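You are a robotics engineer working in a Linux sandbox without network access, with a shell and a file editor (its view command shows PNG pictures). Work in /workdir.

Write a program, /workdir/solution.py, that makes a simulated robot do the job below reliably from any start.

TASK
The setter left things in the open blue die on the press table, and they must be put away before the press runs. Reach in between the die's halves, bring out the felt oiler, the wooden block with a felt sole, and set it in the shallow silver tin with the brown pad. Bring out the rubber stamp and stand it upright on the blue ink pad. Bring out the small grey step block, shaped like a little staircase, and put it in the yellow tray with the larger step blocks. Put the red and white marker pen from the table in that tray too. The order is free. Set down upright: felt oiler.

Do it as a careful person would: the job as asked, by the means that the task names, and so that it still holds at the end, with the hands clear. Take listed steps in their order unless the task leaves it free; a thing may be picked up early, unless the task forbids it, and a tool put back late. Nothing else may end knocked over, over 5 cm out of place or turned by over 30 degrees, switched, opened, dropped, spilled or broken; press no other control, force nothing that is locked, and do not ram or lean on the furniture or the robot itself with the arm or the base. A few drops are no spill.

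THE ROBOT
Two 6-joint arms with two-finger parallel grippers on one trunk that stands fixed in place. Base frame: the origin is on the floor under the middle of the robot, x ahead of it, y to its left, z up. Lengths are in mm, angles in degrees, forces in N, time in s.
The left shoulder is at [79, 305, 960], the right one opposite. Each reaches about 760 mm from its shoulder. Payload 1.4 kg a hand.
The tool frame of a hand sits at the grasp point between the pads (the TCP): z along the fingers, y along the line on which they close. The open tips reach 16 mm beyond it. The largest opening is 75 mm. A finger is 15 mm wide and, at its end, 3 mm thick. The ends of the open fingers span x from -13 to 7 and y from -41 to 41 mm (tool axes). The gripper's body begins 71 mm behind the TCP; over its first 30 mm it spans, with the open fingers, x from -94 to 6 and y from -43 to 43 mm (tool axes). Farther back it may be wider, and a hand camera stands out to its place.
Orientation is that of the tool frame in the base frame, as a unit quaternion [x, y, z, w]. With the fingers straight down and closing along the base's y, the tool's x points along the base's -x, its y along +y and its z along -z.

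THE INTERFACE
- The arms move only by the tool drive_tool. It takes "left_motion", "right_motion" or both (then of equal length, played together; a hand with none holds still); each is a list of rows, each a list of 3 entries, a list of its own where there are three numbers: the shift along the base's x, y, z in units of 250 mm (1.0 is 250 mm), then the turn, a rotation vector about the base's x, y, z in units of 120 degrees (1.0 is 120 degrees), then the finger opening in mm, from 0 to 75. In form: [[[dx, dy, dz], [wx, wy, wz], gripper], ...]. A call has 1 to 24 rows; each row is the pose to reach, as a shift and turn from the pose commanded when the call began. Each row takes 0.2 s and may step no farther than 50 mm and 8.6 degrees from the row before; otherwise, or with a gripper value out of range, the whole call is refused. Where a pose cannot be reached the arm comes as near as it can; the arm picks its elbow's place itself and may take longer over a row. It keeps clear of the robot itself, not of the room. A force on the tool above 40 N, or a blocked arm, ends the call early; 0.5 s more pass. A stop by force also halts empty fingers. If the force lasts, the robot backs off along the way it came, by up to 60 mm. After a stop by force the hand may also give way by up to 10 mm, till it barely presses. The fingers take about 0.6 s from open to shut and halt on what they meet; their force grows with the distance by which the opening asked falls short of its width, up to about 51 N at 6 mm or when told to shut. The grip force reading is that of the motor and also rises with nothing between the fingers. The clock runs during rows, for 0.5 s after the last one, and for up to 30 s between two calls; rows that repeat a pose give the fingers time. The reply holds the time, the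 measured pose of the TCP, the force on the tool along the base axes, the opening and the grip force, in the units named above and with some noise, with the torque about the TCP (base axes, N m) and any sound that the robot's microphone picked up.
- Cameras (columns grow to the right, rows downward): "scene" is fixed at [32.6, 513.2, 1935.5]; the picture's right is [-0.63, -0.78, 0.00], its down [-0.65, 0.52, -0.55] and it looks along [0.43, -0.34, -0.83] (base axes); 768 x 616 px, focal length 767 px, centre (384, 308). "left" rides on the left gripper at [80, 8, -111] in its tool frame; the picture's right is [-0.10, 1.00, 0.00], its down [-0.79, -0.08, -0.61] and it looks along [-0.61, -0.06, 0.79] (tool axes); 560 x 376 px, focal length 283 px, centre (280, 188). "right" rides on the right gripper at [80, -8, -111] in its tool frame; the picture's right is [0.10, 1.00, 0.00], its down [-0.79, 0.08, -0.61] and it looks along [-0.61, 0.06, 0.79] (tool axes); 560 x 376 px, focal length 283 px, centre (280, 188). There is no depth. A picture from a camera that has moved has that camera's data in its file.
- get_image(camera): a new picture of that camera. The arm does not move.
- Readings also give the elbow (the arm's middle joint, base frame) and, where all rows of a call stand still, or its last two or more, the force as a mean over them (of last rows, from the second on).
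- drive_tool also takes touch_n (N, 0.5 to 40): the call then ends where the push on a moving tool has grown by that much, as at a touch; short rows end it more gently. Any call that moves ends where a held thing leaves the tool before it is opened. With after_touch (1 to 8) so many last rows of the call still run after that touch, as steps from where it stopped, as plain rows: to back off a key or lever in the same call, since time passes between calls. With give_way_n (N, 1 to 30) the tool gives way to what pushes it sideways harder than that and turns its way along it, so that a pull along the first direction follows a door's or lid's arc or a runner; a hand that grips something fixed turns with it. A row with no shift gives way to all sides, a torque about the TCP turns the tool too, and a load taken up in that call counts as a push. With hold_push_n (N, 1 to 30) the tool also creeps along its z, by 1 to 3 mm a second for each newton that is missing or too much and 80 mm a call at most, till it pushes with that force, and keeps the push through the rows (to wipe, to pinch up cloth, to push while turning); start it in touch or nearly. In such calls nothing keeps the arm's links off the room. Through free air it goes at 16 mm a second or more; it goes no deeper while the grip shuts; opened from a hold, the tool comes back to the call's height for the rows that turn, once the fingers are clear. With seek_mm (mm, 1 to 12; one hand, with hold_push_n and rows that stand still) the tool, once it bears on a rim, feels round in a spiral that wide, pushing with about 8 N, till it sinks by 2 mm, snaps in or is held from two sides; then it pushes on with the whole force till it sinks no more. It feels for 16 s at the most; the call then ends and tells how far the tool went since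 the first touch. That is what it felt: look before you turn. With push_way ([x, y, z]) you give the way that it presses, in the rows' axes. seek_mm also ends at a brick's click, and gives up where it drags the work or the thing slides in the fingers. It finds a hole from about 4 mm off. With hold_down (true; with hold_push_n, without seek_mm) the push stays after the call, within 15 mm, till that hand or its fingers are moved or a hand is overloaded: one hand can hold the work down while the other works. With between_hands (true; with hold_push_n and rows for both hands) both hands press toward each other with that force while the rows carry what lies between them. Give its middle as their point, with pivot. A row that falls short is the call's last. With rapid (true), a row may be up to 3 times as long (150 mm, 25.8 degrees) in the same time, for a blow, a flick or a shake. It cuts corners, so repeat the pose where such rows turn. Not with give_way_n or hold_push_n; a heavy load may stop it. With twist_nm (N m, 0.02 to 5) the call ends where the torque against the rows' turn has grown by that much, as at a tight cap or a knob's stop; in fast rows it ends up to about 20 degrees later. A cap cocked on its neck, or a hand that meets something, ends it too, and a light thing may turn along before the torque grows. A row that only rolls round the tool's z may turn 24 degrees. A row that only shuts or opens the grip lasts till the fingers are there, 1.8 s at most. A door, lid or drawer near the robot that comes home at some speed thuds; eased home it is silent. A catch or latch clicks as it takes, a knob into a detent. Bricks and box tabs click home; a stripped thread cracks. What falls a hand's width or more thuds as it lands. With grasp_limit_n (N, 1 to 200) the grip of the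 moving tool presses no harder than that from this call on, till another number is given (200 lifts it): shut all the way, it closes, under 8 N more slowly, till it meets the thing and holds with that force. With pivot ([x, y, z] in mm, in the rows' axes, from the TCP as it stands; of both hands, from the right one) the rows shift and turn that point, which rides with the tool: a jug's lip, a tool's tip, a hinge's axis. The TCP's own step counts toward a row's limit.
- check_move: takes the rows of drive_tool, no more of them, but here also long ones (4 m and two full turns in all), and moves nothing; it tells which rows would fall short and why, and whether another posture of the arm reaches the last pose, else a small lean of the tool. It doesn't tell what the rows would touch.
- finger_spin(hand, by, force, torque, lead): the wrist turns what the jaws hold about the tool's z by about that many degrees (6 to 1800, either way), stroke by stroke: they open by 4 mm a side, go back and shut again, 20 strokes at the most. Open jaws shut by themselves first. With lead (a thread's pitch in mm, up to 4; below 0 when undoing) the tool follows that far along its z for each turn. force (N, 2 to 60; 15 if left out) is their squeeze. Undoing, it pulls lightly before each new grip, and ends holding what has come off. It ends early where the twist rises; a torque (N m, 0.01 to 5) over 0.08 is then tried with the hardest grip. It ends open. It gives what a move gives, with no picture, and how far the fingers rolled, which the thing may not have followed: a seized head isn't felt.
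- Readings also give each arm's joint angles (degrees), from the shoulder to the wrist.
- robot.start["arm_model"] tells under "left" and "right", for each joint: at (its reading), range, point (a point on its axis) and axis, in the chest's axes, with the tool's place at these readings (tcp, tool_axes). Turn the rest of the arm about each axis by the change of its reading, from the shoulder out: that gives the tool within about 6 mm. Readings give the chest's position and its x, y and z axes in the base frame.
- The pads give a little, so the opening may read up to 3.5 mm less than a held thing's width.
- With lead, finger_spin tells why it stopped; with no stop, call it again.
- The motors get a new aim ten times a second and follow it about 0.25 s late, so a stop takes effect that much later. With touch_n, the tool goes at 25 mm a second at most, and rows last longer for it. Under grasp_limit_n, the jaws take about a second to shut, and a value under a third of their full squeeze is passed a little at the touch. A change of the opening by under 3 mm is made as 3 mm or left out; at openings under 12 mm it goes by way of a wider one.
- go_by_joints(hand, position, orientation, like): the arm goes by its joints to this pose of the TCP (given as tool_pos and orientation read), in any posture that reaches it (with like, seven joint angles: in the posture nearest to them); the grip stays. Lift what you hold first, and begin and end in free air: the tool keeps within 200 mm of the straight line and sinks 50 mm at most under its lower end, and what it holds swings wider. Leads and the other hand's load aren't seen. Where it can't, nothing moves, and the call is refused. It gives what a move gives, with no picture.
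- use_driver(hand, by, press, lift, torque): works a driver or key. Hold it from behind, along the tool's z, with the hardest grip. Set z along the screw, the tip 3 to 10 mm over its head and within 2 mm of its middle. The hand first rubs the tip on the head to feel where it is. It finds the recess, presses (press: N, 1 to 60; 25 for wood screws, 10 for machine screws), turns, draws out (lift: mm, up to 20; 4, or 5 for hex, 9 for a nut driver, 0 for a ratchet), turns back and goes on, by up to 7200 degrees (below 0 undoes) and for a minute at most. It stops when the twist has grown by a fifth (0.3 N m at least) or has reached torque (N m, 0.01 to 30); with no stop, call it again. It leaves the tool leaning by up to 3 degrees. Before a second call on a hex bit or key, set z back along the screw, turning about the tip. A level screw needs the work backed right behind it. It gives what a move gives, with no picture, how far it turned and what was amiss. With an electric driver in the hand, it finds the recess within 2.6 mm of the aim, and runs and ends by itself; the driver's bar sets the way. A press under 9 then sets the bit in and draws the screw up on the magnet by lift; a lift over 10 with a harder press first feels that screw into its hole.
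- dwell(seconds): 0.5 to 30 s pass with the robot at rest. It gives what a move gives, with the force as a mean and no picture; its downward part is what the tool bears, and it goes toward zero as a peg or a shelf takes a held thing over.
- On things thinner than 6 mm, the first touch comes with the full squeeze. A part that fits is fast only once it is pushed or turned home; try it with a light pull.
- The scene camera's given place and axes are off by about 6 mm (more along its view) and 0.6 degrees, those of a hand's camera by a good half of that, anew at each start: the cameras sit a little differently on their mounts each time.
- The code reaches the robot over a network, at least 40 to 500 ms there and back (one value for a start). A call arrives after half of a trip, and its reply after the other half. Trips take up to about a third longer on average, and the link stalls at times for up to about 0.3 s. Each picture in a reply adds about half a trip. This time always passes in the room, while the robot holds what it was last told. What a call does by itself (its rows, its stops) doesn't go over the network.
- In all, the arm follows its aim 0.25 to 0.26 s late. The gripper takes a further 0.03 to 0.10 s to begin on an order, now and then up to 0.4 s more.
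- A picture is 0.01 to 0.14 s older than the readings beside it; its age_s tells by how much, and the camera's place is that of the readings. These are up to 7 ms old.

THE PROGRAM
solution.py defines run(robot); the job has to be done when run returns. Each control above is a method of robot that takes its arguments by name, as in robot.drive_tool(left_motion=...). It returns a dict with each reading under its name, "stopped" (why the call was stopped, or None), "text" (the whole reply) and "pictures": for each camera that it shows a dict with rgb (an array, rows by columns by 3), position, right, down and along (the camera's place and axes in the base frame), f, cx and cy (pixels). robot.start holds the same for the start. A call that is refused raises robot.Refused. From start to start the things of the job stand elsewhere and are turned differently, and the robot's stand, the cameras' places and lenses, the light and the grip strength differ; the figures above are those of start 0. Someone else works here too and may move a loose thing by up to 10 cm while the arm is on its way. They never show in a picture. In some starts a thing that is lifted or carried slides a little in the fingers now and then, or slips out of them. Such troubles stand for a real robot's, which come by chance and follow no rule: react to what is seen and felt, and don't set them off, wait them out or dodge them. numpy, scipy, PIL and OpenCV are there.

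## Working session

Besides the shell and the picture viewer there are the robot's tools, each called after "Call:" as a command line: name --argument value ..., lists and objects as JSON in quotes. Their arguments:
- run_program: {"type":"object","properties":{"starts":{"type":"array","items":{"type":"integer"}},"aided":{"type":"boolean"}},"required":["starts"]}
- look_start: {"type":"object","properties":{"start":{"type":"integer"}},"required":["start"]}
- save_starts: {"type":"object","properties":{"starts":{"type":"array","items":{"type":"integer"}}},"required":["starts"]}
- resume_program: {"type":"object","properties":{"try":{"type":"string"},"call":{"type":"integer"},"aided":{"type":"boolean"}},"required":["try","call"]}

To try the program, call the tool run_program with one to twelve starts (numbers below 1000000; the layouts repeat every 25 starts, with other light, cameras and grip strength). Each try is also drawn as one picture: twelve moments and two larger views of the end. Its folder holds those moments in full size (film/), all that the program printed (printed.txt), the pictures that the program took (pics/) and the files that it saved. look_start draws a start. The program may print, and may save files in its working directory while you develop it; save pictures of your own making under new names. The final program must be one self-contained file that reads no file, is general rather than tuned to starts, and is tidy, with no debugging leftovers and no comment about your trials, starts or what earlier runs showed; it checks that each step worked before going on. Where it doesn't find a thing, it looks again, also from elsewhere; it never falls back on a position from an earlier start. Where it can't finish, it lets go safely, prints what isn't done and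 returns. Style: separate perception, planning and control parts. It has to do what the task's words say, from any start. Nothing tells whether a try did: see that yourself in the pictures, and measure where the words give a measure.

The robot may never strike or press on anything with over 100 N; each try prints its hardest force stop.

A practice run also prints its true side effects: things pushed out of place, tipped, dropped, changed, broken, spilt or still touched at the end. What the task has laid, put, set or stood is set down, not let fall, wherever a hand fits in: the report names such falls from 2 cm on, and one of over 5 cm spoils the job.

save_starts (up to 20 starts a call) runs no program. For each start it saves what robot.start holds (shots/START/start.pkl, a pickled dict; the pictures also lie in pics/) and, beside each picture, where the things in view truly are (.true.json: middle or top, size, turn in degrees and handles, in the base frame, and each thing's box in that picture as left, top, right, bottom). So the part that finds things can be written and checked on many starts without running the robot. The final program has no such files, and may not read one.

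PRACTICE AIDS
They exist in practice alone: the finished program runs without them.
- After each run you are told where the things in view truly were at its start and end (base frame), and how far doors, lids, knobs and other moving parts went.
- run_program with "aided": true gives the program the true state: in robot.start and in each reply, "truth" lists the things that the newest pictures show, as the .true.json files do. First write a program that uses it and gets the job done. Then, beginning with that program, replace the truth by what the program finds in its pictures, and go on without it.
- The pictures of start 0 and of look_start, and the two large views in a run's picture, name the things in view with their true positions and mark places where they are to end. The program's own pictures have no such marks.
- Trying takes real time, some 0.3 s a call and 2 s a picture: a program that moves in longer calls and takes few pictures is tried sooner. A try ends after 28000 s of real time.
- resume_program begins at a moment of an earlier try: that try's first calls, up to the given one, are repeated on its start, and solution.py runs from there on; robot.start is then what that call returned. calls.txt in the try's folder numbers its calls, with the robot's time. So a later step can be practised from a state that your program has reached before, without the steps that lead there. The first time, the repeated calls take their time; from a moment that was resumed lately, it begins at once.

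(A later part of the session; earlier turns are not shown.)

View /workdir/m0.png

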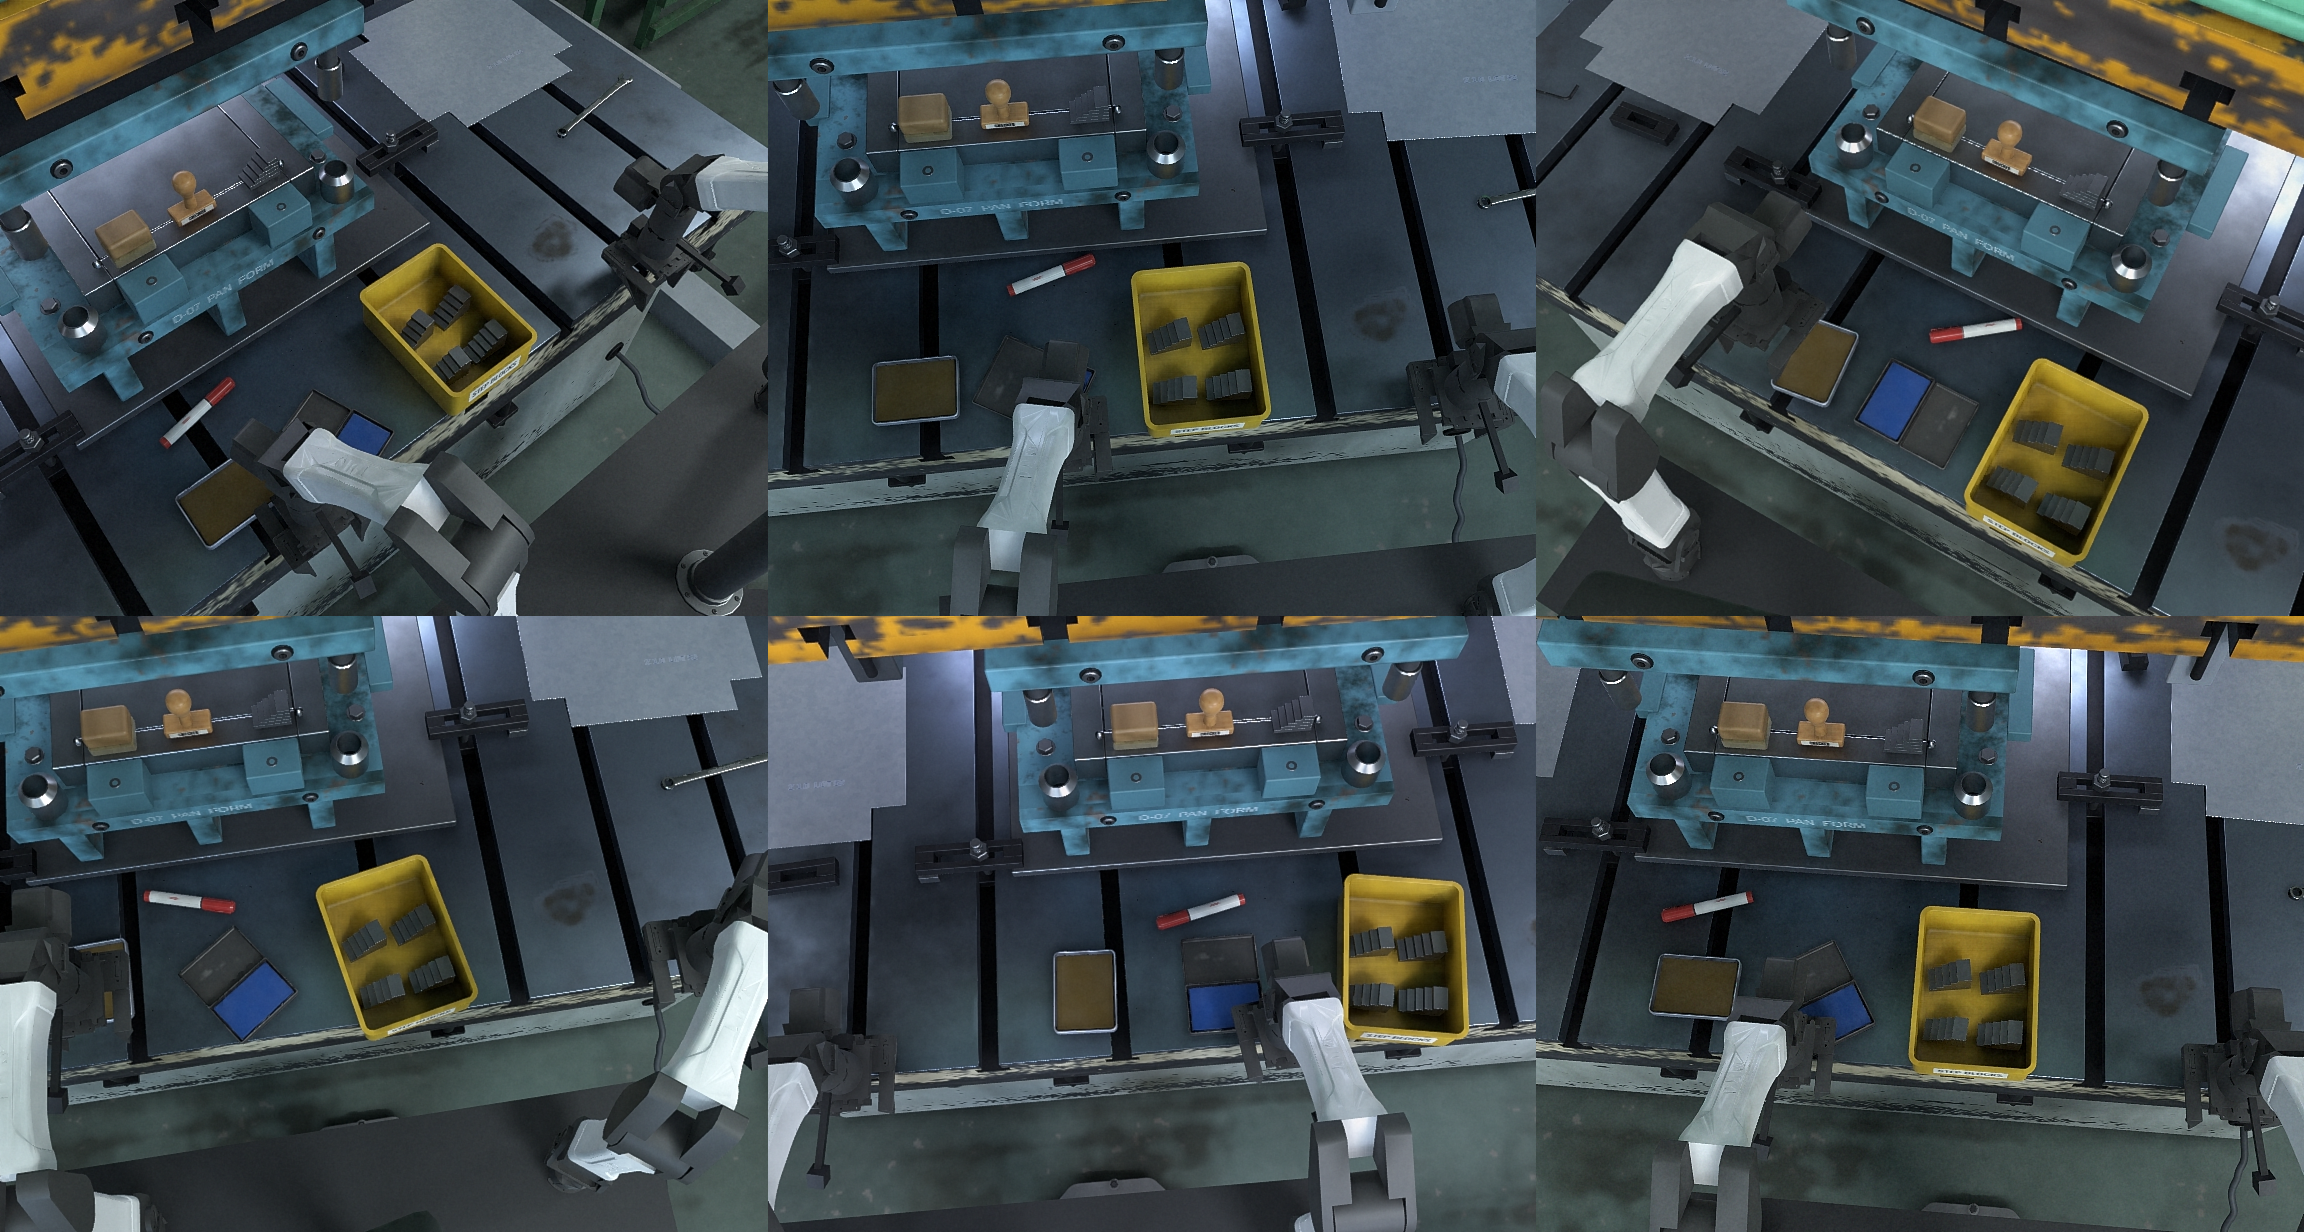

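View /workdir/m1.png

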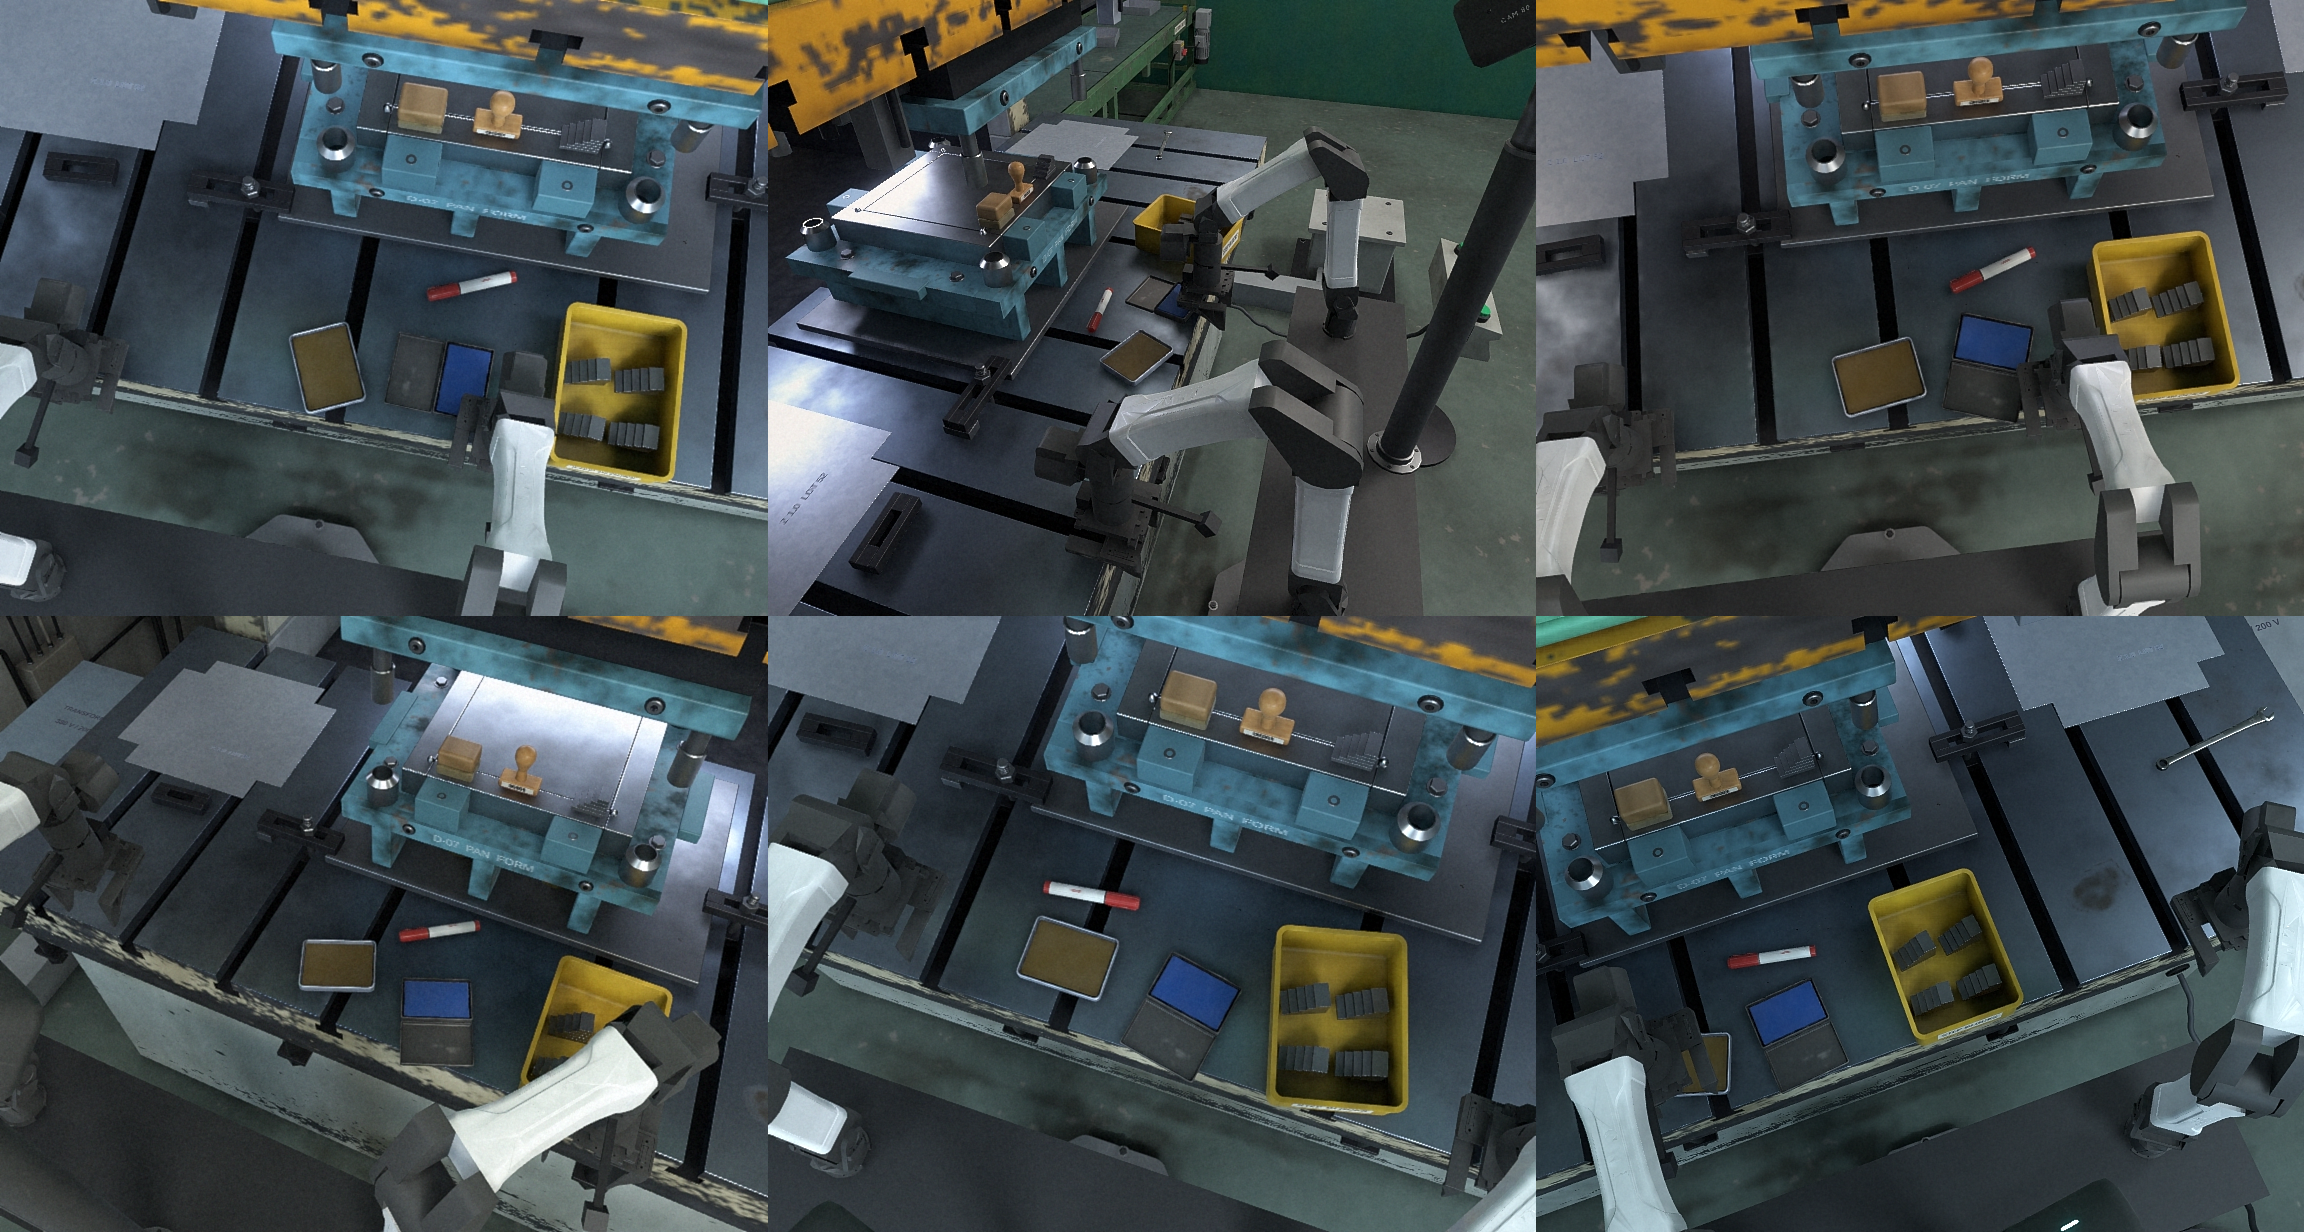

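View /workdir/m2.png

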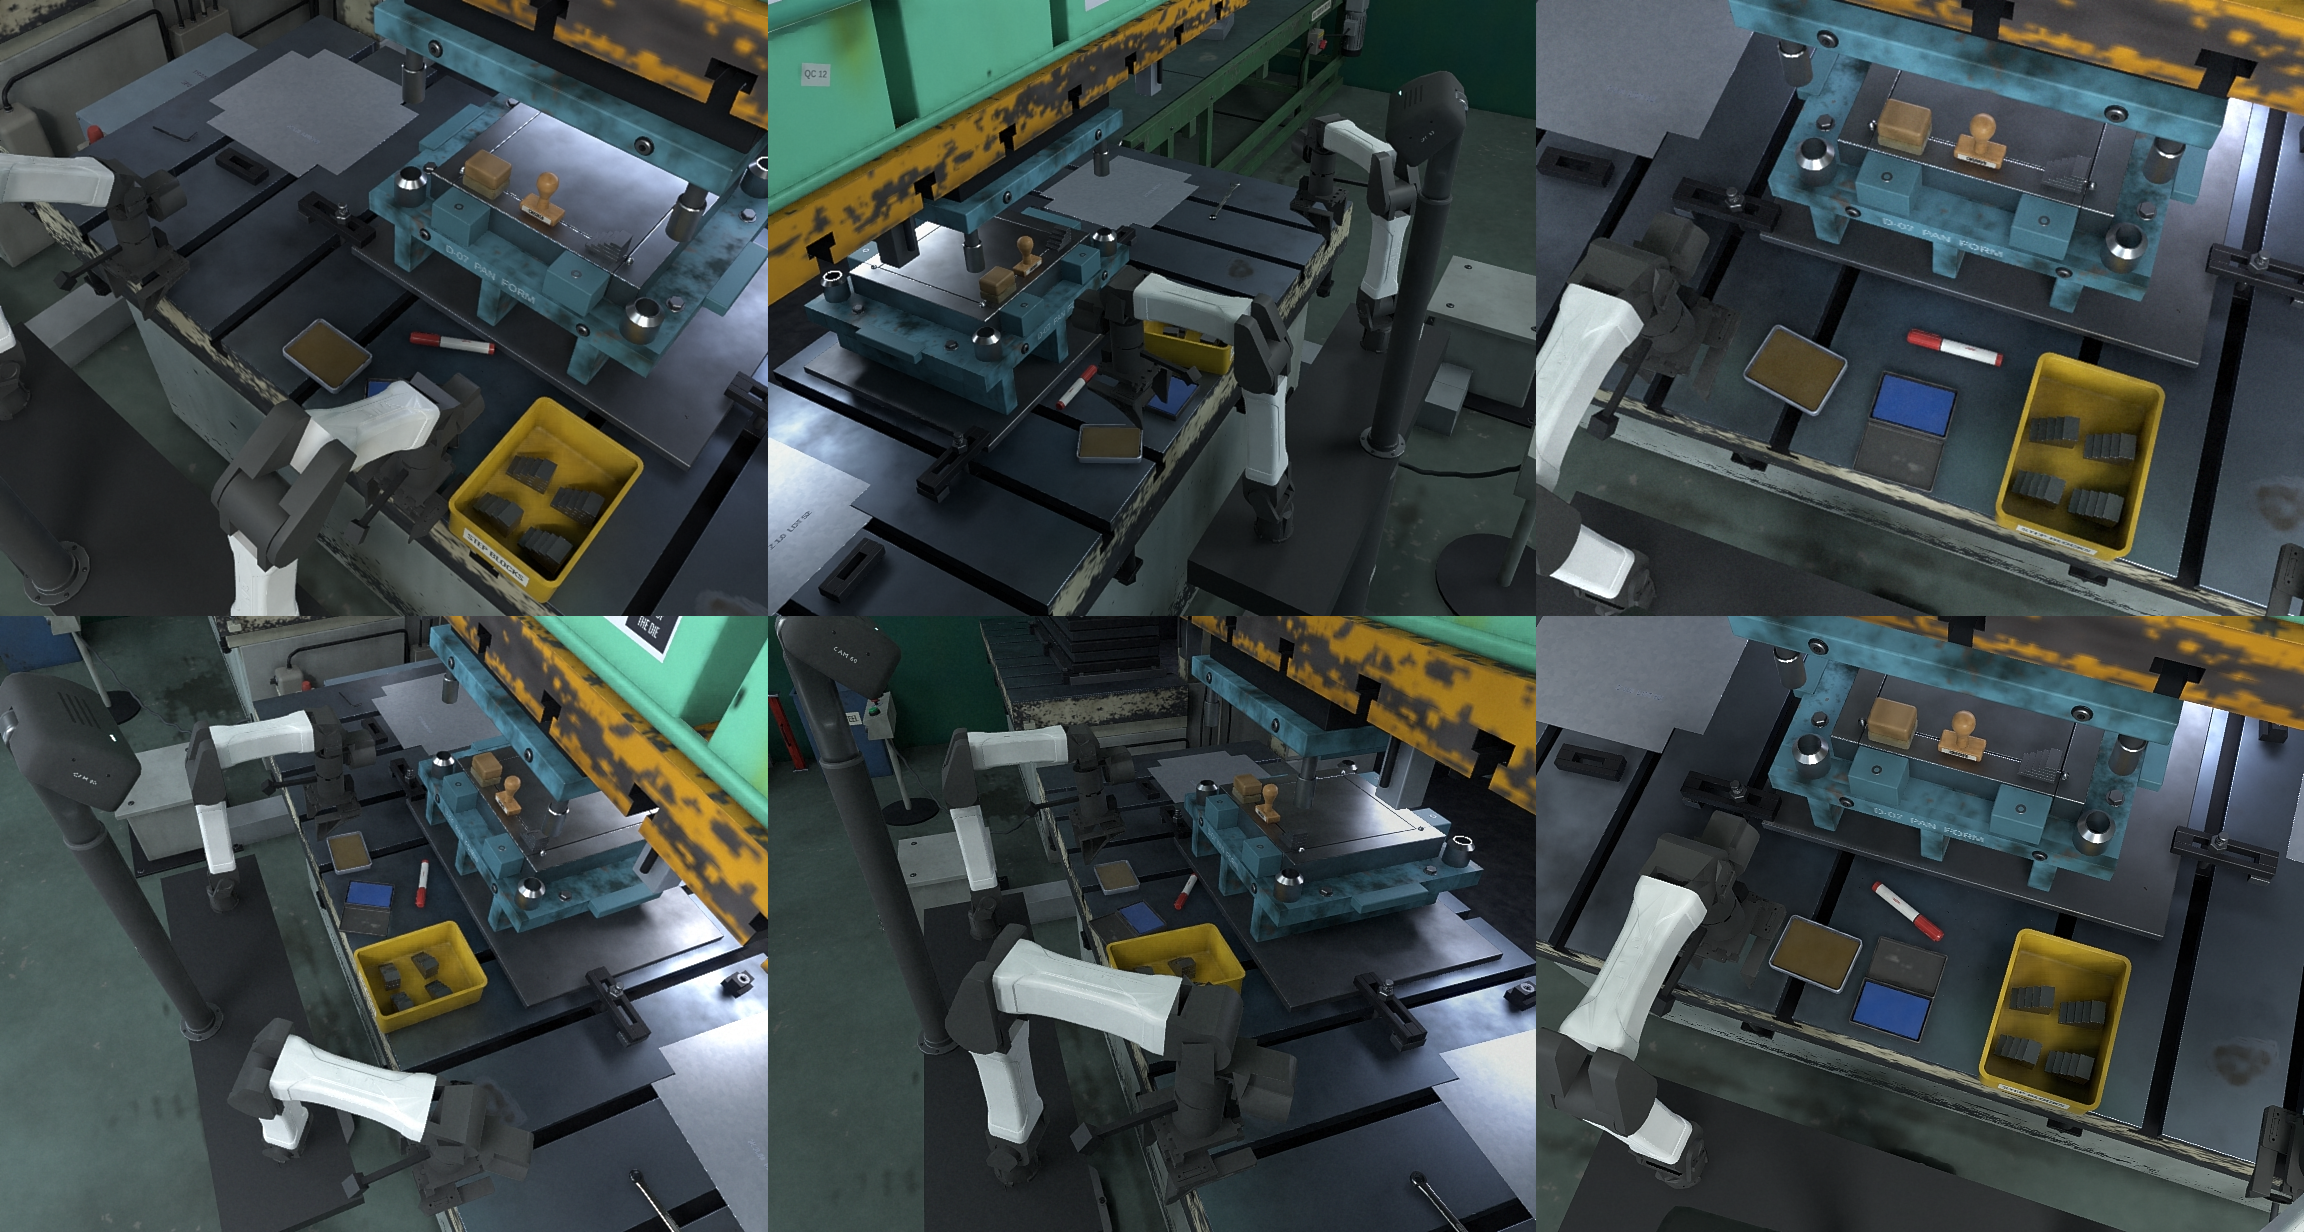

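```bash
cd /workdir; mkdir -p dev; cat > dev/util.py <<'E'
import json,glob,pickle,numpy as np,cv2
from PIL import Image
def load(s): return pickle.load(open(f'/workdir/shots/{s}/start.pkl','rb'))
def truth(s): return json.load(open(f'/workdir/shots/{s}/pics/000_scene.true.json'))['things']
def starts(): return sorted(int(p.split('/')[-1]) for p in glob.glob('/workdir/shots/*'))
def proj(p,X):
    X=np.asarray(X,float)-p['position']
    z=X@np.array(p['along'])
    return np.stack([p['cx']+p['f']*(X@np.array(p['right']))/z,p['cy']+p['f']*(X@np.array(p['down']))/z],-1)
def ray(p,u,v):
    d=np.array(p['along'])+(u-p['cx'])/p['f']*np.array(p['right'])+(v-p['cy'])/p['f']*np.array(p['down'])
    return d/np.linalg.norm(d)
def onz(p,u,v,z):
    d=ray(p,u,v); return np.array(p['position'])+d*(z-p['position'][2])/d[2]
def loadpic(path):
    p=json.load(open(path.replace('.png','.json')))
    p={k:(np.array(v) if isinstance(v,list) else v) for k,v in p.items()}
    p['rgb']=np.array(Image.open(path).convert('RGB')); return p
def crop(rgb,x0,y0,x1,y1,k,gam=1.0,grid=0):
    c=rgb[y0:y1,x0:x1].astype(np.float32)/255
    c=(c**gam*255).astype(np.uint8)
    c=cv2.resize(c,None,fx=k,fy=k,interpolation=cv2.INTER_CUBIC)
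    if grid:
        for x in range((x0//grid+1)*grid,x1,grid):
            cv2.line(c,(int((x-x0)*k),0),(int((x-x0)*k),8),(255,255,0)); cv2.putText(c,str(x),(int((x-x0)*k),20),0,.4,(255,255,0))
        for y in range((y0//grid+1)*grid,y1,grid):
            cv2.line(c,(0,int((y-y0)*k)),(8,int((y-y0)*k)),(255,255,0)); cv2.putText(c,str(y),(10,int((y-y0)*k)),0,.4,(255,255,0))
    return c
def save(a,n): Image.fromarray(a).save(n)
E
cd dev; python3 -c "
from util import *
save(crop(load(8)['pictures']['scene']['rgb'],0,0,600,450,3,.7,50),'a.png')
save(crop(load(17)['pictures']['scene']['rgb'],150,0,768,616,2.5,.7,50),'b.png')
for s in starts():
    for t in truth(s):
        if t['name'] in('front die strap','front heel block','strap clamp') and s in (2,8,14,17,39): print(s,t)
"
```

```text
2 {'name': 'front die strap', 'centre': [612.0, 490.0, 928.0], 'size': [160.0, 42.0, 20.0], 'yaw': -90.0, 'tilt': 0, 'foot_top_z': [918.0, 938.0], 'box': [187, 146, 286, 210]}
2 {'name': 'front heel block', 'centre': [612.0, 555.0, 909.0], 'size': [30.0, 50.0, 18.0], 'yaw': -90.0, 'tilt': 0, 'foot_top_z': [900.0, 918.0], 'box': [188, 164, 220, 186]}
8 {'name': 'front heel block', 'centre': [662.0, 205.0, 909.0], 'size': [30.0, 50.0, 18.0], 'yaw': -90.0, 'tilt': 0, 'foot_top_z': [900.0, 918.0], 'box': [175, 420, 212, 440]}
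8 {'name': 'strap clamp', 'centre': [660.0, 400.0, 910.0], 'size': [110.0, 42.0, 20.0], 'yaw': -86.0, 'tilt': 0, 'foot_top_z': [900.0, 920.0], 'box': [80, 492, 154, 575]}
8 {'name': 'front die strap', 'centre': [662.0, 140.0, 928.0], 'size': [160.0, 42.0, 20.0], 'yaw': -90.0, 'tilt': 0, 'foot_top_z': [918.0, 938.0], 'box': [174, 355, 245, 433]}
14 {'name': 'front die strap', 'centre': [612.0, 490.0, 928.0], 'size': [160.0, 42.0, 20.0], 'yaw': -90.0, 'tilt': 0, 'foot_top_z': [918.0, 938.0], 'box': [148, 425, 223, 495]}
14 {'name': 'front heel block', 'centre': [612.0, 555.0, 909.0], 'size': [30.0, 50.0, 18.0], 'yaw': -90.0, 'tilt': 0, 'foot_top_z': [900.0, 918.0], 'box': [148, 485, 182, 504]}
17 {'name': 'front die strap', 'centre': [612.0, 540.0, 928.0], 'size': [160.0, 42.0, 20.0], 'yaw': -90.0, 'tilt': 0, 'foot_top_z': [918.0, 938.0], 'box': [392, 189, 425, 223]}
39 {'name': 'front die strap', 'centre': [612.0, 490.0, 928.0], 'size': [160.0, 42.0, 20.0], 'yaw': -90.0, 'tilt': 0, 'foot_top_z': [918.0, 938.0], 'box': [147, 417, 220, 490]}
39 {'name': 'front heel block', 'centre': [612.0, 555.0, 909.0], 'size': [30.0, 50.0, 18.0], 'yaw': -90.0, 'tilt': 0, 'foot_top_z': [900.0, 918.0], 'box': [148, 479, 179, 497]}
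```

View /workdir/dev/a.png

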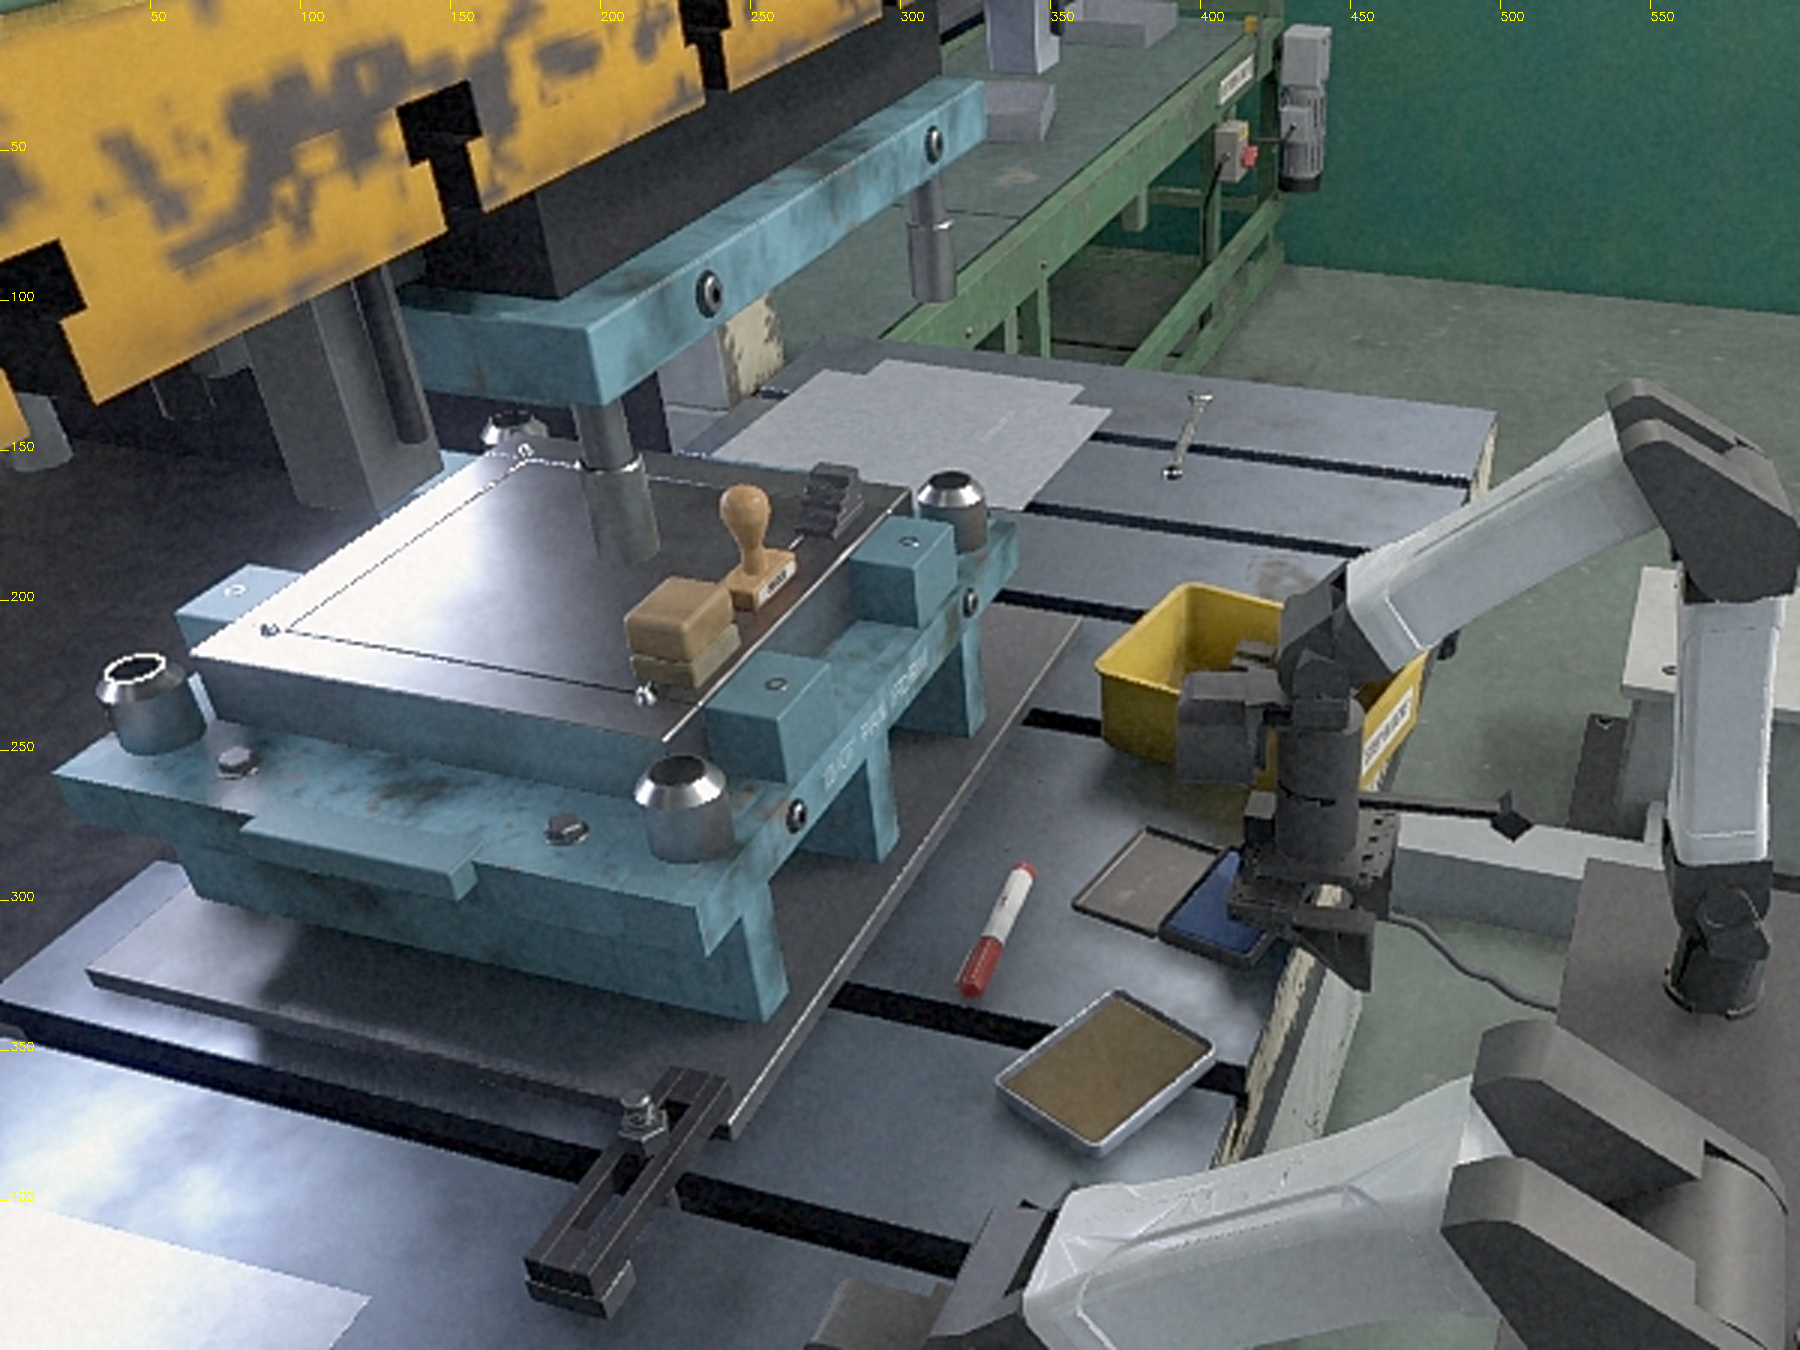

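View /workdir/dev/b.png

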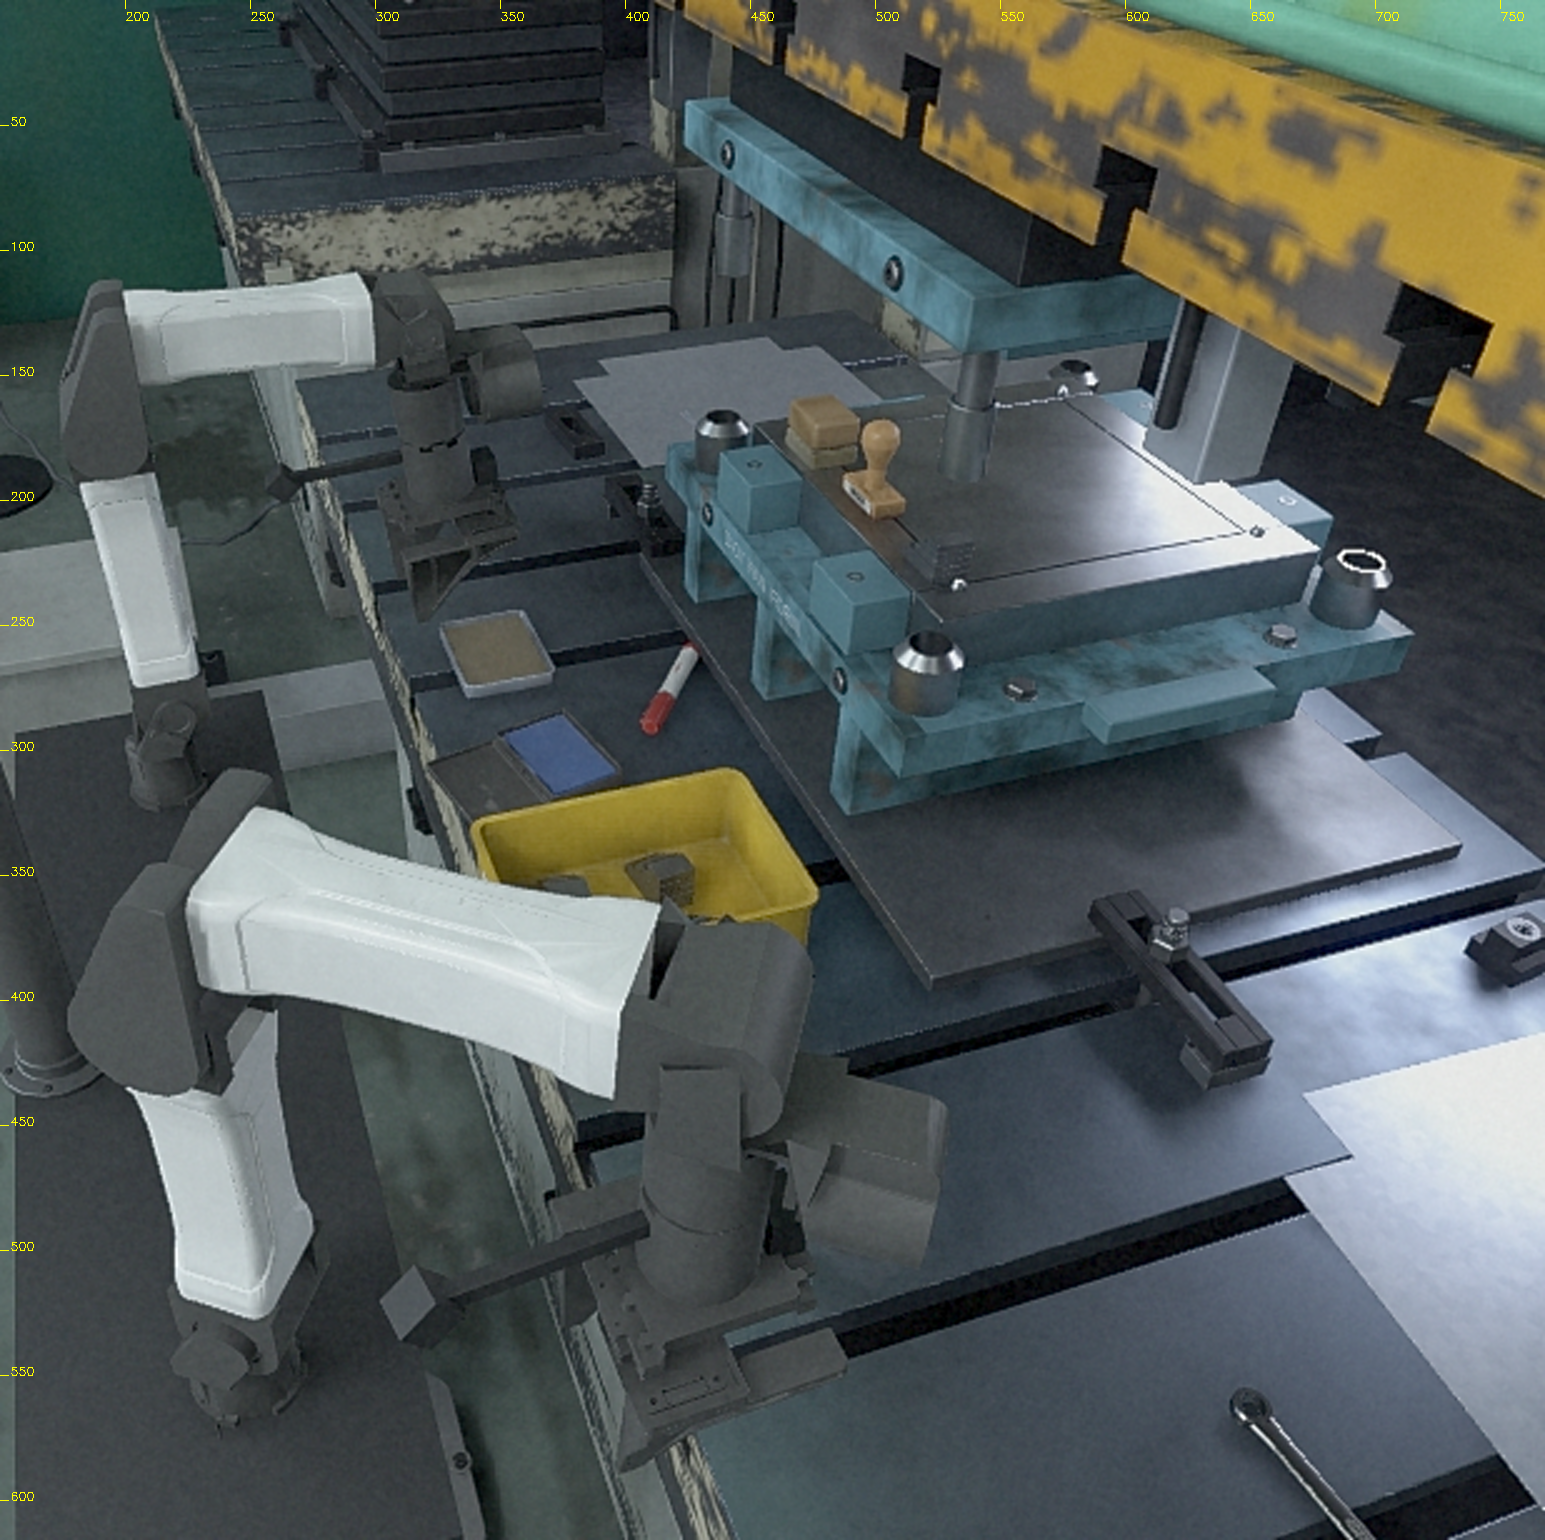

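```bash
cd /workdir/dev; cat > tri.py <<'E'
from util import *
np.set_printoptions(precision=0,suppress=True)
A=load(8)['pictures']['scene']; B=load(17)['pictures']['scene']
oa=np.array([740,-220,0]); ob=np.array([690,180,0])
def tri(a,b):
    da=ray(A,a[0]/3,a[1]/3); db=ray(B,b[0]/2.5+150,b[1]/2.5)
    pa=A['position']-oa; pb=B['position']-ob
    M=sum(np.eye(3)-np.outer(d,d) for d in(da,db)); v=sum((np.eye(3)-np.outer(d,d))@p for d,p in((da,pa),(db,pb)))
    X=np.linalg.solve(M,v); return X, np.linalg.norm(np.cross(X-pa,da))
for n,a,b in [('steel FL',(665,741),(755,423)),('steel FR',(910,490),(945,622)),
 ('heelL top back-left',(707,708),(762,447)),('heelL top front-left',(779,716),(718,455)),('heelL top front-right',(829,661),(752,483)),
 ('heelR top front-left',(915,567),(811,563)),('heelR top front-right',(953,523),(850,604)),
 ('shoe top FL',(697,905),(668,445)),('shoe top FR',(1018,524),(900,735)),
 ('upper FL bot',(604,404),(685,150)),('upper FL top',(590,328),(685,100)),('upper FR bot',(985,140),(968,350)),('upper FR top',(985,80),(972,298)),
 ('bushL top',(680,769),(723,418)),('bushR top',(951,482),(928,645)),('postL bot',(625,555),(733,273)),('postR bot',(934,297),(965,475)),
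 ('knob',(745,512),(880,440)),('plate FR',(1080,618),(930,978)),('plate FL',(732,1125),(640,560)),('leg R bottom',(978,735),(848,812))]:
    print(n,*tri(a,b))
print('table edge 8',onz(A,1210/3,1165/3,900)-oa,onz(A,1493/3,410/3,900)-oa)
print('table edge 17',onz(B,700/2.5+150,1430/2.5,900)-ob,onz(B,300/2.5+150,385/2.5,900)-ob)
E
python3 tri.py
```

```text
steel FL [ -25.  171. 1115.] 1.4885266114140576
steel FR [ -26. -193. 1118.] 3.1457375062277797
heelL top back-left [ -33.  131. 1113.] 4.685936281352703
heelL top front-left [ -80.  125. 1114.] 3.8369125513252014
heelL top front-right [ -78.   57. 1117.] 0.9196135010837126
heelR top front-left [ -82.  -79. 1116.] 4.575337707126773
heelR top front-right [ -82. -148. 1118.] 4.328811150472906
shoe top FL [ -81.  252. 1064.] 0.6272546869709291
shoe top FR [ -89. -255. 1071.] 3.5838581227711592
upper FL bot [ -81.  235. 1352.] 4.983510762454558
upper FL top [ -83.  238. 1390.] 3.4402992441219626
upper FR bot [ -83. -245. 1358.] 3.5731266573943055
upper FR top [ -86. -246. 1394.] 6.113986189867128
bushL top [ -48.  194. 1114.] 1.6884904407836994
bushR top [ -52. -215. 1117.] 4.301464346390053
postL bot [ -46.  198. 1252.] 2.9298551356157136
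postR bot [ -49. -217. 1256.] 4.585874166116458
knob [   6.   -9. 1177.] 3.2602881750592574
plate FR [ -99. -365.  930.] 4.772358767339966
plate FL [-96. 283. 917.] 0.997699767358538
leg R bottom [ -74. -172.  922.] 0.38489157907575433
table edge 8 [-382.  211.  900.] [ -371. -1043.   900.]
table edge 17 [-381. -613.  900.] [-369.  890.  900.]
```

```bash
cd /workdir/dev; cat > kin.py <<'E'
import numpy as np
from scipy.spatial.transform import Rotation as Rot
class ArmModel:
    def __init__(s, m, chest):
        k=[i for i,(lo,hi) in enumerate(m['range']) if hi>lo]
        s.k=k
        s.q0=np.array(m['at'])[k]; s.lo,s.hi=np.array(m['range'])[k].T
        s.pt=np.array(m['point'])[k]+chest; s.ax=np.array(m['axis'])[k]; s.ax/=np.linalg.norm(s.ax,axis=1)[:,None]
        s.tcp=np.array(m['tcp'])+chest; s.R=Rot.from_matrix(np.array(m['tool_axes']).T).as_matrix()
    def fk(s,q):
        R=np.eye(3); t=np.zeros(3); P=[];A=[]
        Rs=Rot.from_rotvec(s.ax*np.radians(q-s.q0)[:,None]).as_matrix()
        for r,p,a in zip(Rs,s.pt,s.ax):
            P.append(R@p+t); A.append(R@a)
            t=t+R@(p-r@p); R=R@r
        return R@s.tcp+t,R@s.R,np.array(P),np.array(A)
    def ik(s,p,R,q=None,it=80):
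        q=s.q0.copy() if q is None else np.array(q,float)
        for i in range(it):
            pp,RR,P,A=s.fk(q)
            e=np.r_[p-pp,200*Rot.from_matrix(R@RR.T).as_rotvec()]
            if np.linalg.norm(e)<.05: break
            J=np.r_[np.cross(A,pp-P).T,200*A.T]
            dq=np.degrees(J.T@np.linalg.solve(J@J.T+25*np.eye(6),e))
            dq*=min(1,15/np.abs(dq).max())
            q=np.clip(q+dq,s.lo,s.hi)
        return q,np.linalg.norm(e)
def tool(pitch,yaw=0,roll=0):
    return (Rot.from_euler('z',yaw,degrees=True)*Rot.from_euler('y',-pitch,degrees=True)*Rot.from_quat([0,1,0,0])*Rot.from_euler('z',roll,degrees=True)).as_matrix()
if __name__=='__main__':
    from util import *
    np.set_printoptions(precision=0,suppress=True)
    d=load(0); M={h:ArmModel(d['arm_model'][h],np.array(d['chest position'])) for h in('left','right')}
    for sx,sy in[(740,280),(740,-220),(690,180),(690,130),(690,80),(690,30),(690,-70)]:
        for n,o in[('oiler',(-13,100,1143)),('stamp',(-5,0,1171)),('stampbase',(-5,0,1125)),('step',(-5,-110,1124))]:
            p=np.array([sx,sy,0])+o; h='left' if p[1]>0 else 'right'
            out=[]
            rad=np.degrees(np.arctan2(p[1]-M[h].pt[0][1],p[0]-60))
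            for yaw in(0,rad):
                for ph in range(50,100,2):
                    q,e=M[h].ik(p,tool(ph,yaw))
                    if e<1 and q[2]>30: out.append((round(yaw),ph,q)); break
            print(sx,sy,n,h,out)
E
python3 kin.py
```

```text
740 280 oiler left [(0, 78, array([-9., 48., 33., 21., 81., -2.])), (7, 78, array([-7., 47., 35., 20., 90., -0.]))]
740 280 stamp left [(0, 84, array([ 2., 45., 37., 14., 92.,  0.])), (-2, 84, array([ 2., 45., 37., 14., 90., -0.]))]
740 280 stampbase left [(0, 76, array([ 2., 48., 34., 21., 92.,  1.])), (-2, 76, array([ 2., 48., 35., 21., 90.,  0.]))]
740 280 step left [(0, 80, array([ 14.,  50.,  35.,  15., 104.,   2.])), (-11, 78, array([11., 52., 31., 20., 90.,  0.]))]
740 -220 oiler right [(0, 84, array([ 20.,  52.,  31.,  13., 109.,   2.])), (15, 82, array([15., 51., 31., 16., 90.,  0.]))]
740 -220 stamp right [(0, 84, array([ 9., 48., 31., 17., 99.,  1.])), (7, 84, array([ 7., 47., 33., 16., 90.,  0.]))]
740 -220 stampbase right [(0, 78, array([ 9., 48., 37., 17., 99.,  2.])), (7, 78, array([ 7., 47., 38., 16., 90.,  0.]))]
740 -220 step right [(0, 76, array([-3., 48., 35., 21., 87., -1.])), (-3, 76, array([-3., 48., 35., 21., 90.,  0.]))]
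690 180 oiler left [(0, 66, array([ 2., 42., 32., 40., 92.,  1.])), (-2, 66, array([ 2., 42., 32., 40., 90.,  0.]))]
690 180 stamp left [(0, 76, array([ 14.,  40.,  37.,  27., 104.,   3.])), (-11, 74, array([11., 42., 32., 32., 90.,  0.]))]
690 180 stampbase left [(0, 68, array([ 14.,  45.,  33.,  34., 103.,   5.])), (-11, 68, array([11., 43., 37., 32., 90.,  0.]))]
690 180 step left [(0, 76, array([ 26.,  50.,  30.,  25., 115.,   7.])), (-20, 74, array([20., 47., 36., 23., 90.,  0.]))]
690 130 oiler left [(0, 68, array([ 8., 40., 38., 35., 98.,  3.])), (-6, 68, array([ 6., 39., 39., 34., 90.,  0.]))]
690 130 stamp left [(0, 78, array([ 20.,  45.,  32.,  27., 109.,   4.])), (-15, 78, array([15., 41., 39., 22., 90.,  0.]))]
690 130 stampbase left [(0, 72, array([ 19.,  45.,  37.,  27., 108.,   6.])), (-15, 70, array([15., 45., 36., 30., 90.,  0.]))]
690 130 step left [(0, 84, array([ 31.,  51.,  37.,   9., 121.,   4.])), (-24, 78, array([24., 50., 34., 18., 90.,  0.]))]
690 80 oiler left [(0, 70, array([ 14.,  41.,  37.,  32., 103.,   5.])), (-11, 68, array([11., 43., 32., 37., 90.,  0.]))]
690 80 stamp left [(0, 84, array([ 25.,  45.,  37.,  14., 115.,   3.])), (-19, 80, array([19., 45., 34., 22., 90.,  0.]))]
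690 80 stampbase left [(0, 76, array([ 25.,  48.,  35.,  23., 114.,   6.])), (-19, 74, array([19., 45., 39., 22., 90.,  0.]))]
690 80 step right [(0, 82, array([ 30.,  51.,  35.,  13., 120.,   5.])), (23, 78, array([23., 48., 38., 17., 90.,  0.]))]
690 30 oiler left [(0, 72, array([ 20.,  45.,  32.,  32., 109.,   6.])), (-15, 72, array([15., 41., 39., 28., 90.,  0.]))]
690 30 stamp left [(0, 90, array([ 30.,  49.,  36.,   5., 120.,  -0.])), (-23, 84, array([23., 48., 32., 16., 90.,  0.]))]
690 30 stampbase left [(0, 82, array([ 30.,  51.,  34.,  14., 120.,   5.])), (-23, 78, array([23., 48., 37., 17., 90.,  0.]))]
690 30 step right [(0, 76, array([ 25.,  48.,  35.,  22., 114.,   6.])), (19, 74, array([19., 45., 39., 22., 90.,  0.]))]
690 -70 oiler left [(0, 82, array([ 30.,  51.,  30.,  18., 120.,   5.])), (-24, 78, array([24., 48., 33., 21., 90.,  0.]))]
690 -70 stamp right [(0, 84, array([ 26.,  47.,  33.,  17., 116.,   3.])), (20, 82, array([20., 43., 38., 16., 90.,  0.]))]
690 -70 stampbase right [(0, 78, array([ 26.,  47.,  38.,  18., 115.,   6.])), (20, 74, array([20., 47., 35., 24., 90.,  0.]))]
690 -70 step right [(0, 68, array([ 14.,  45.,  34.,  34., 103.,   5.])), (11, 68, array([11., 43., 38., 32., 90.,  0.]))]
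```

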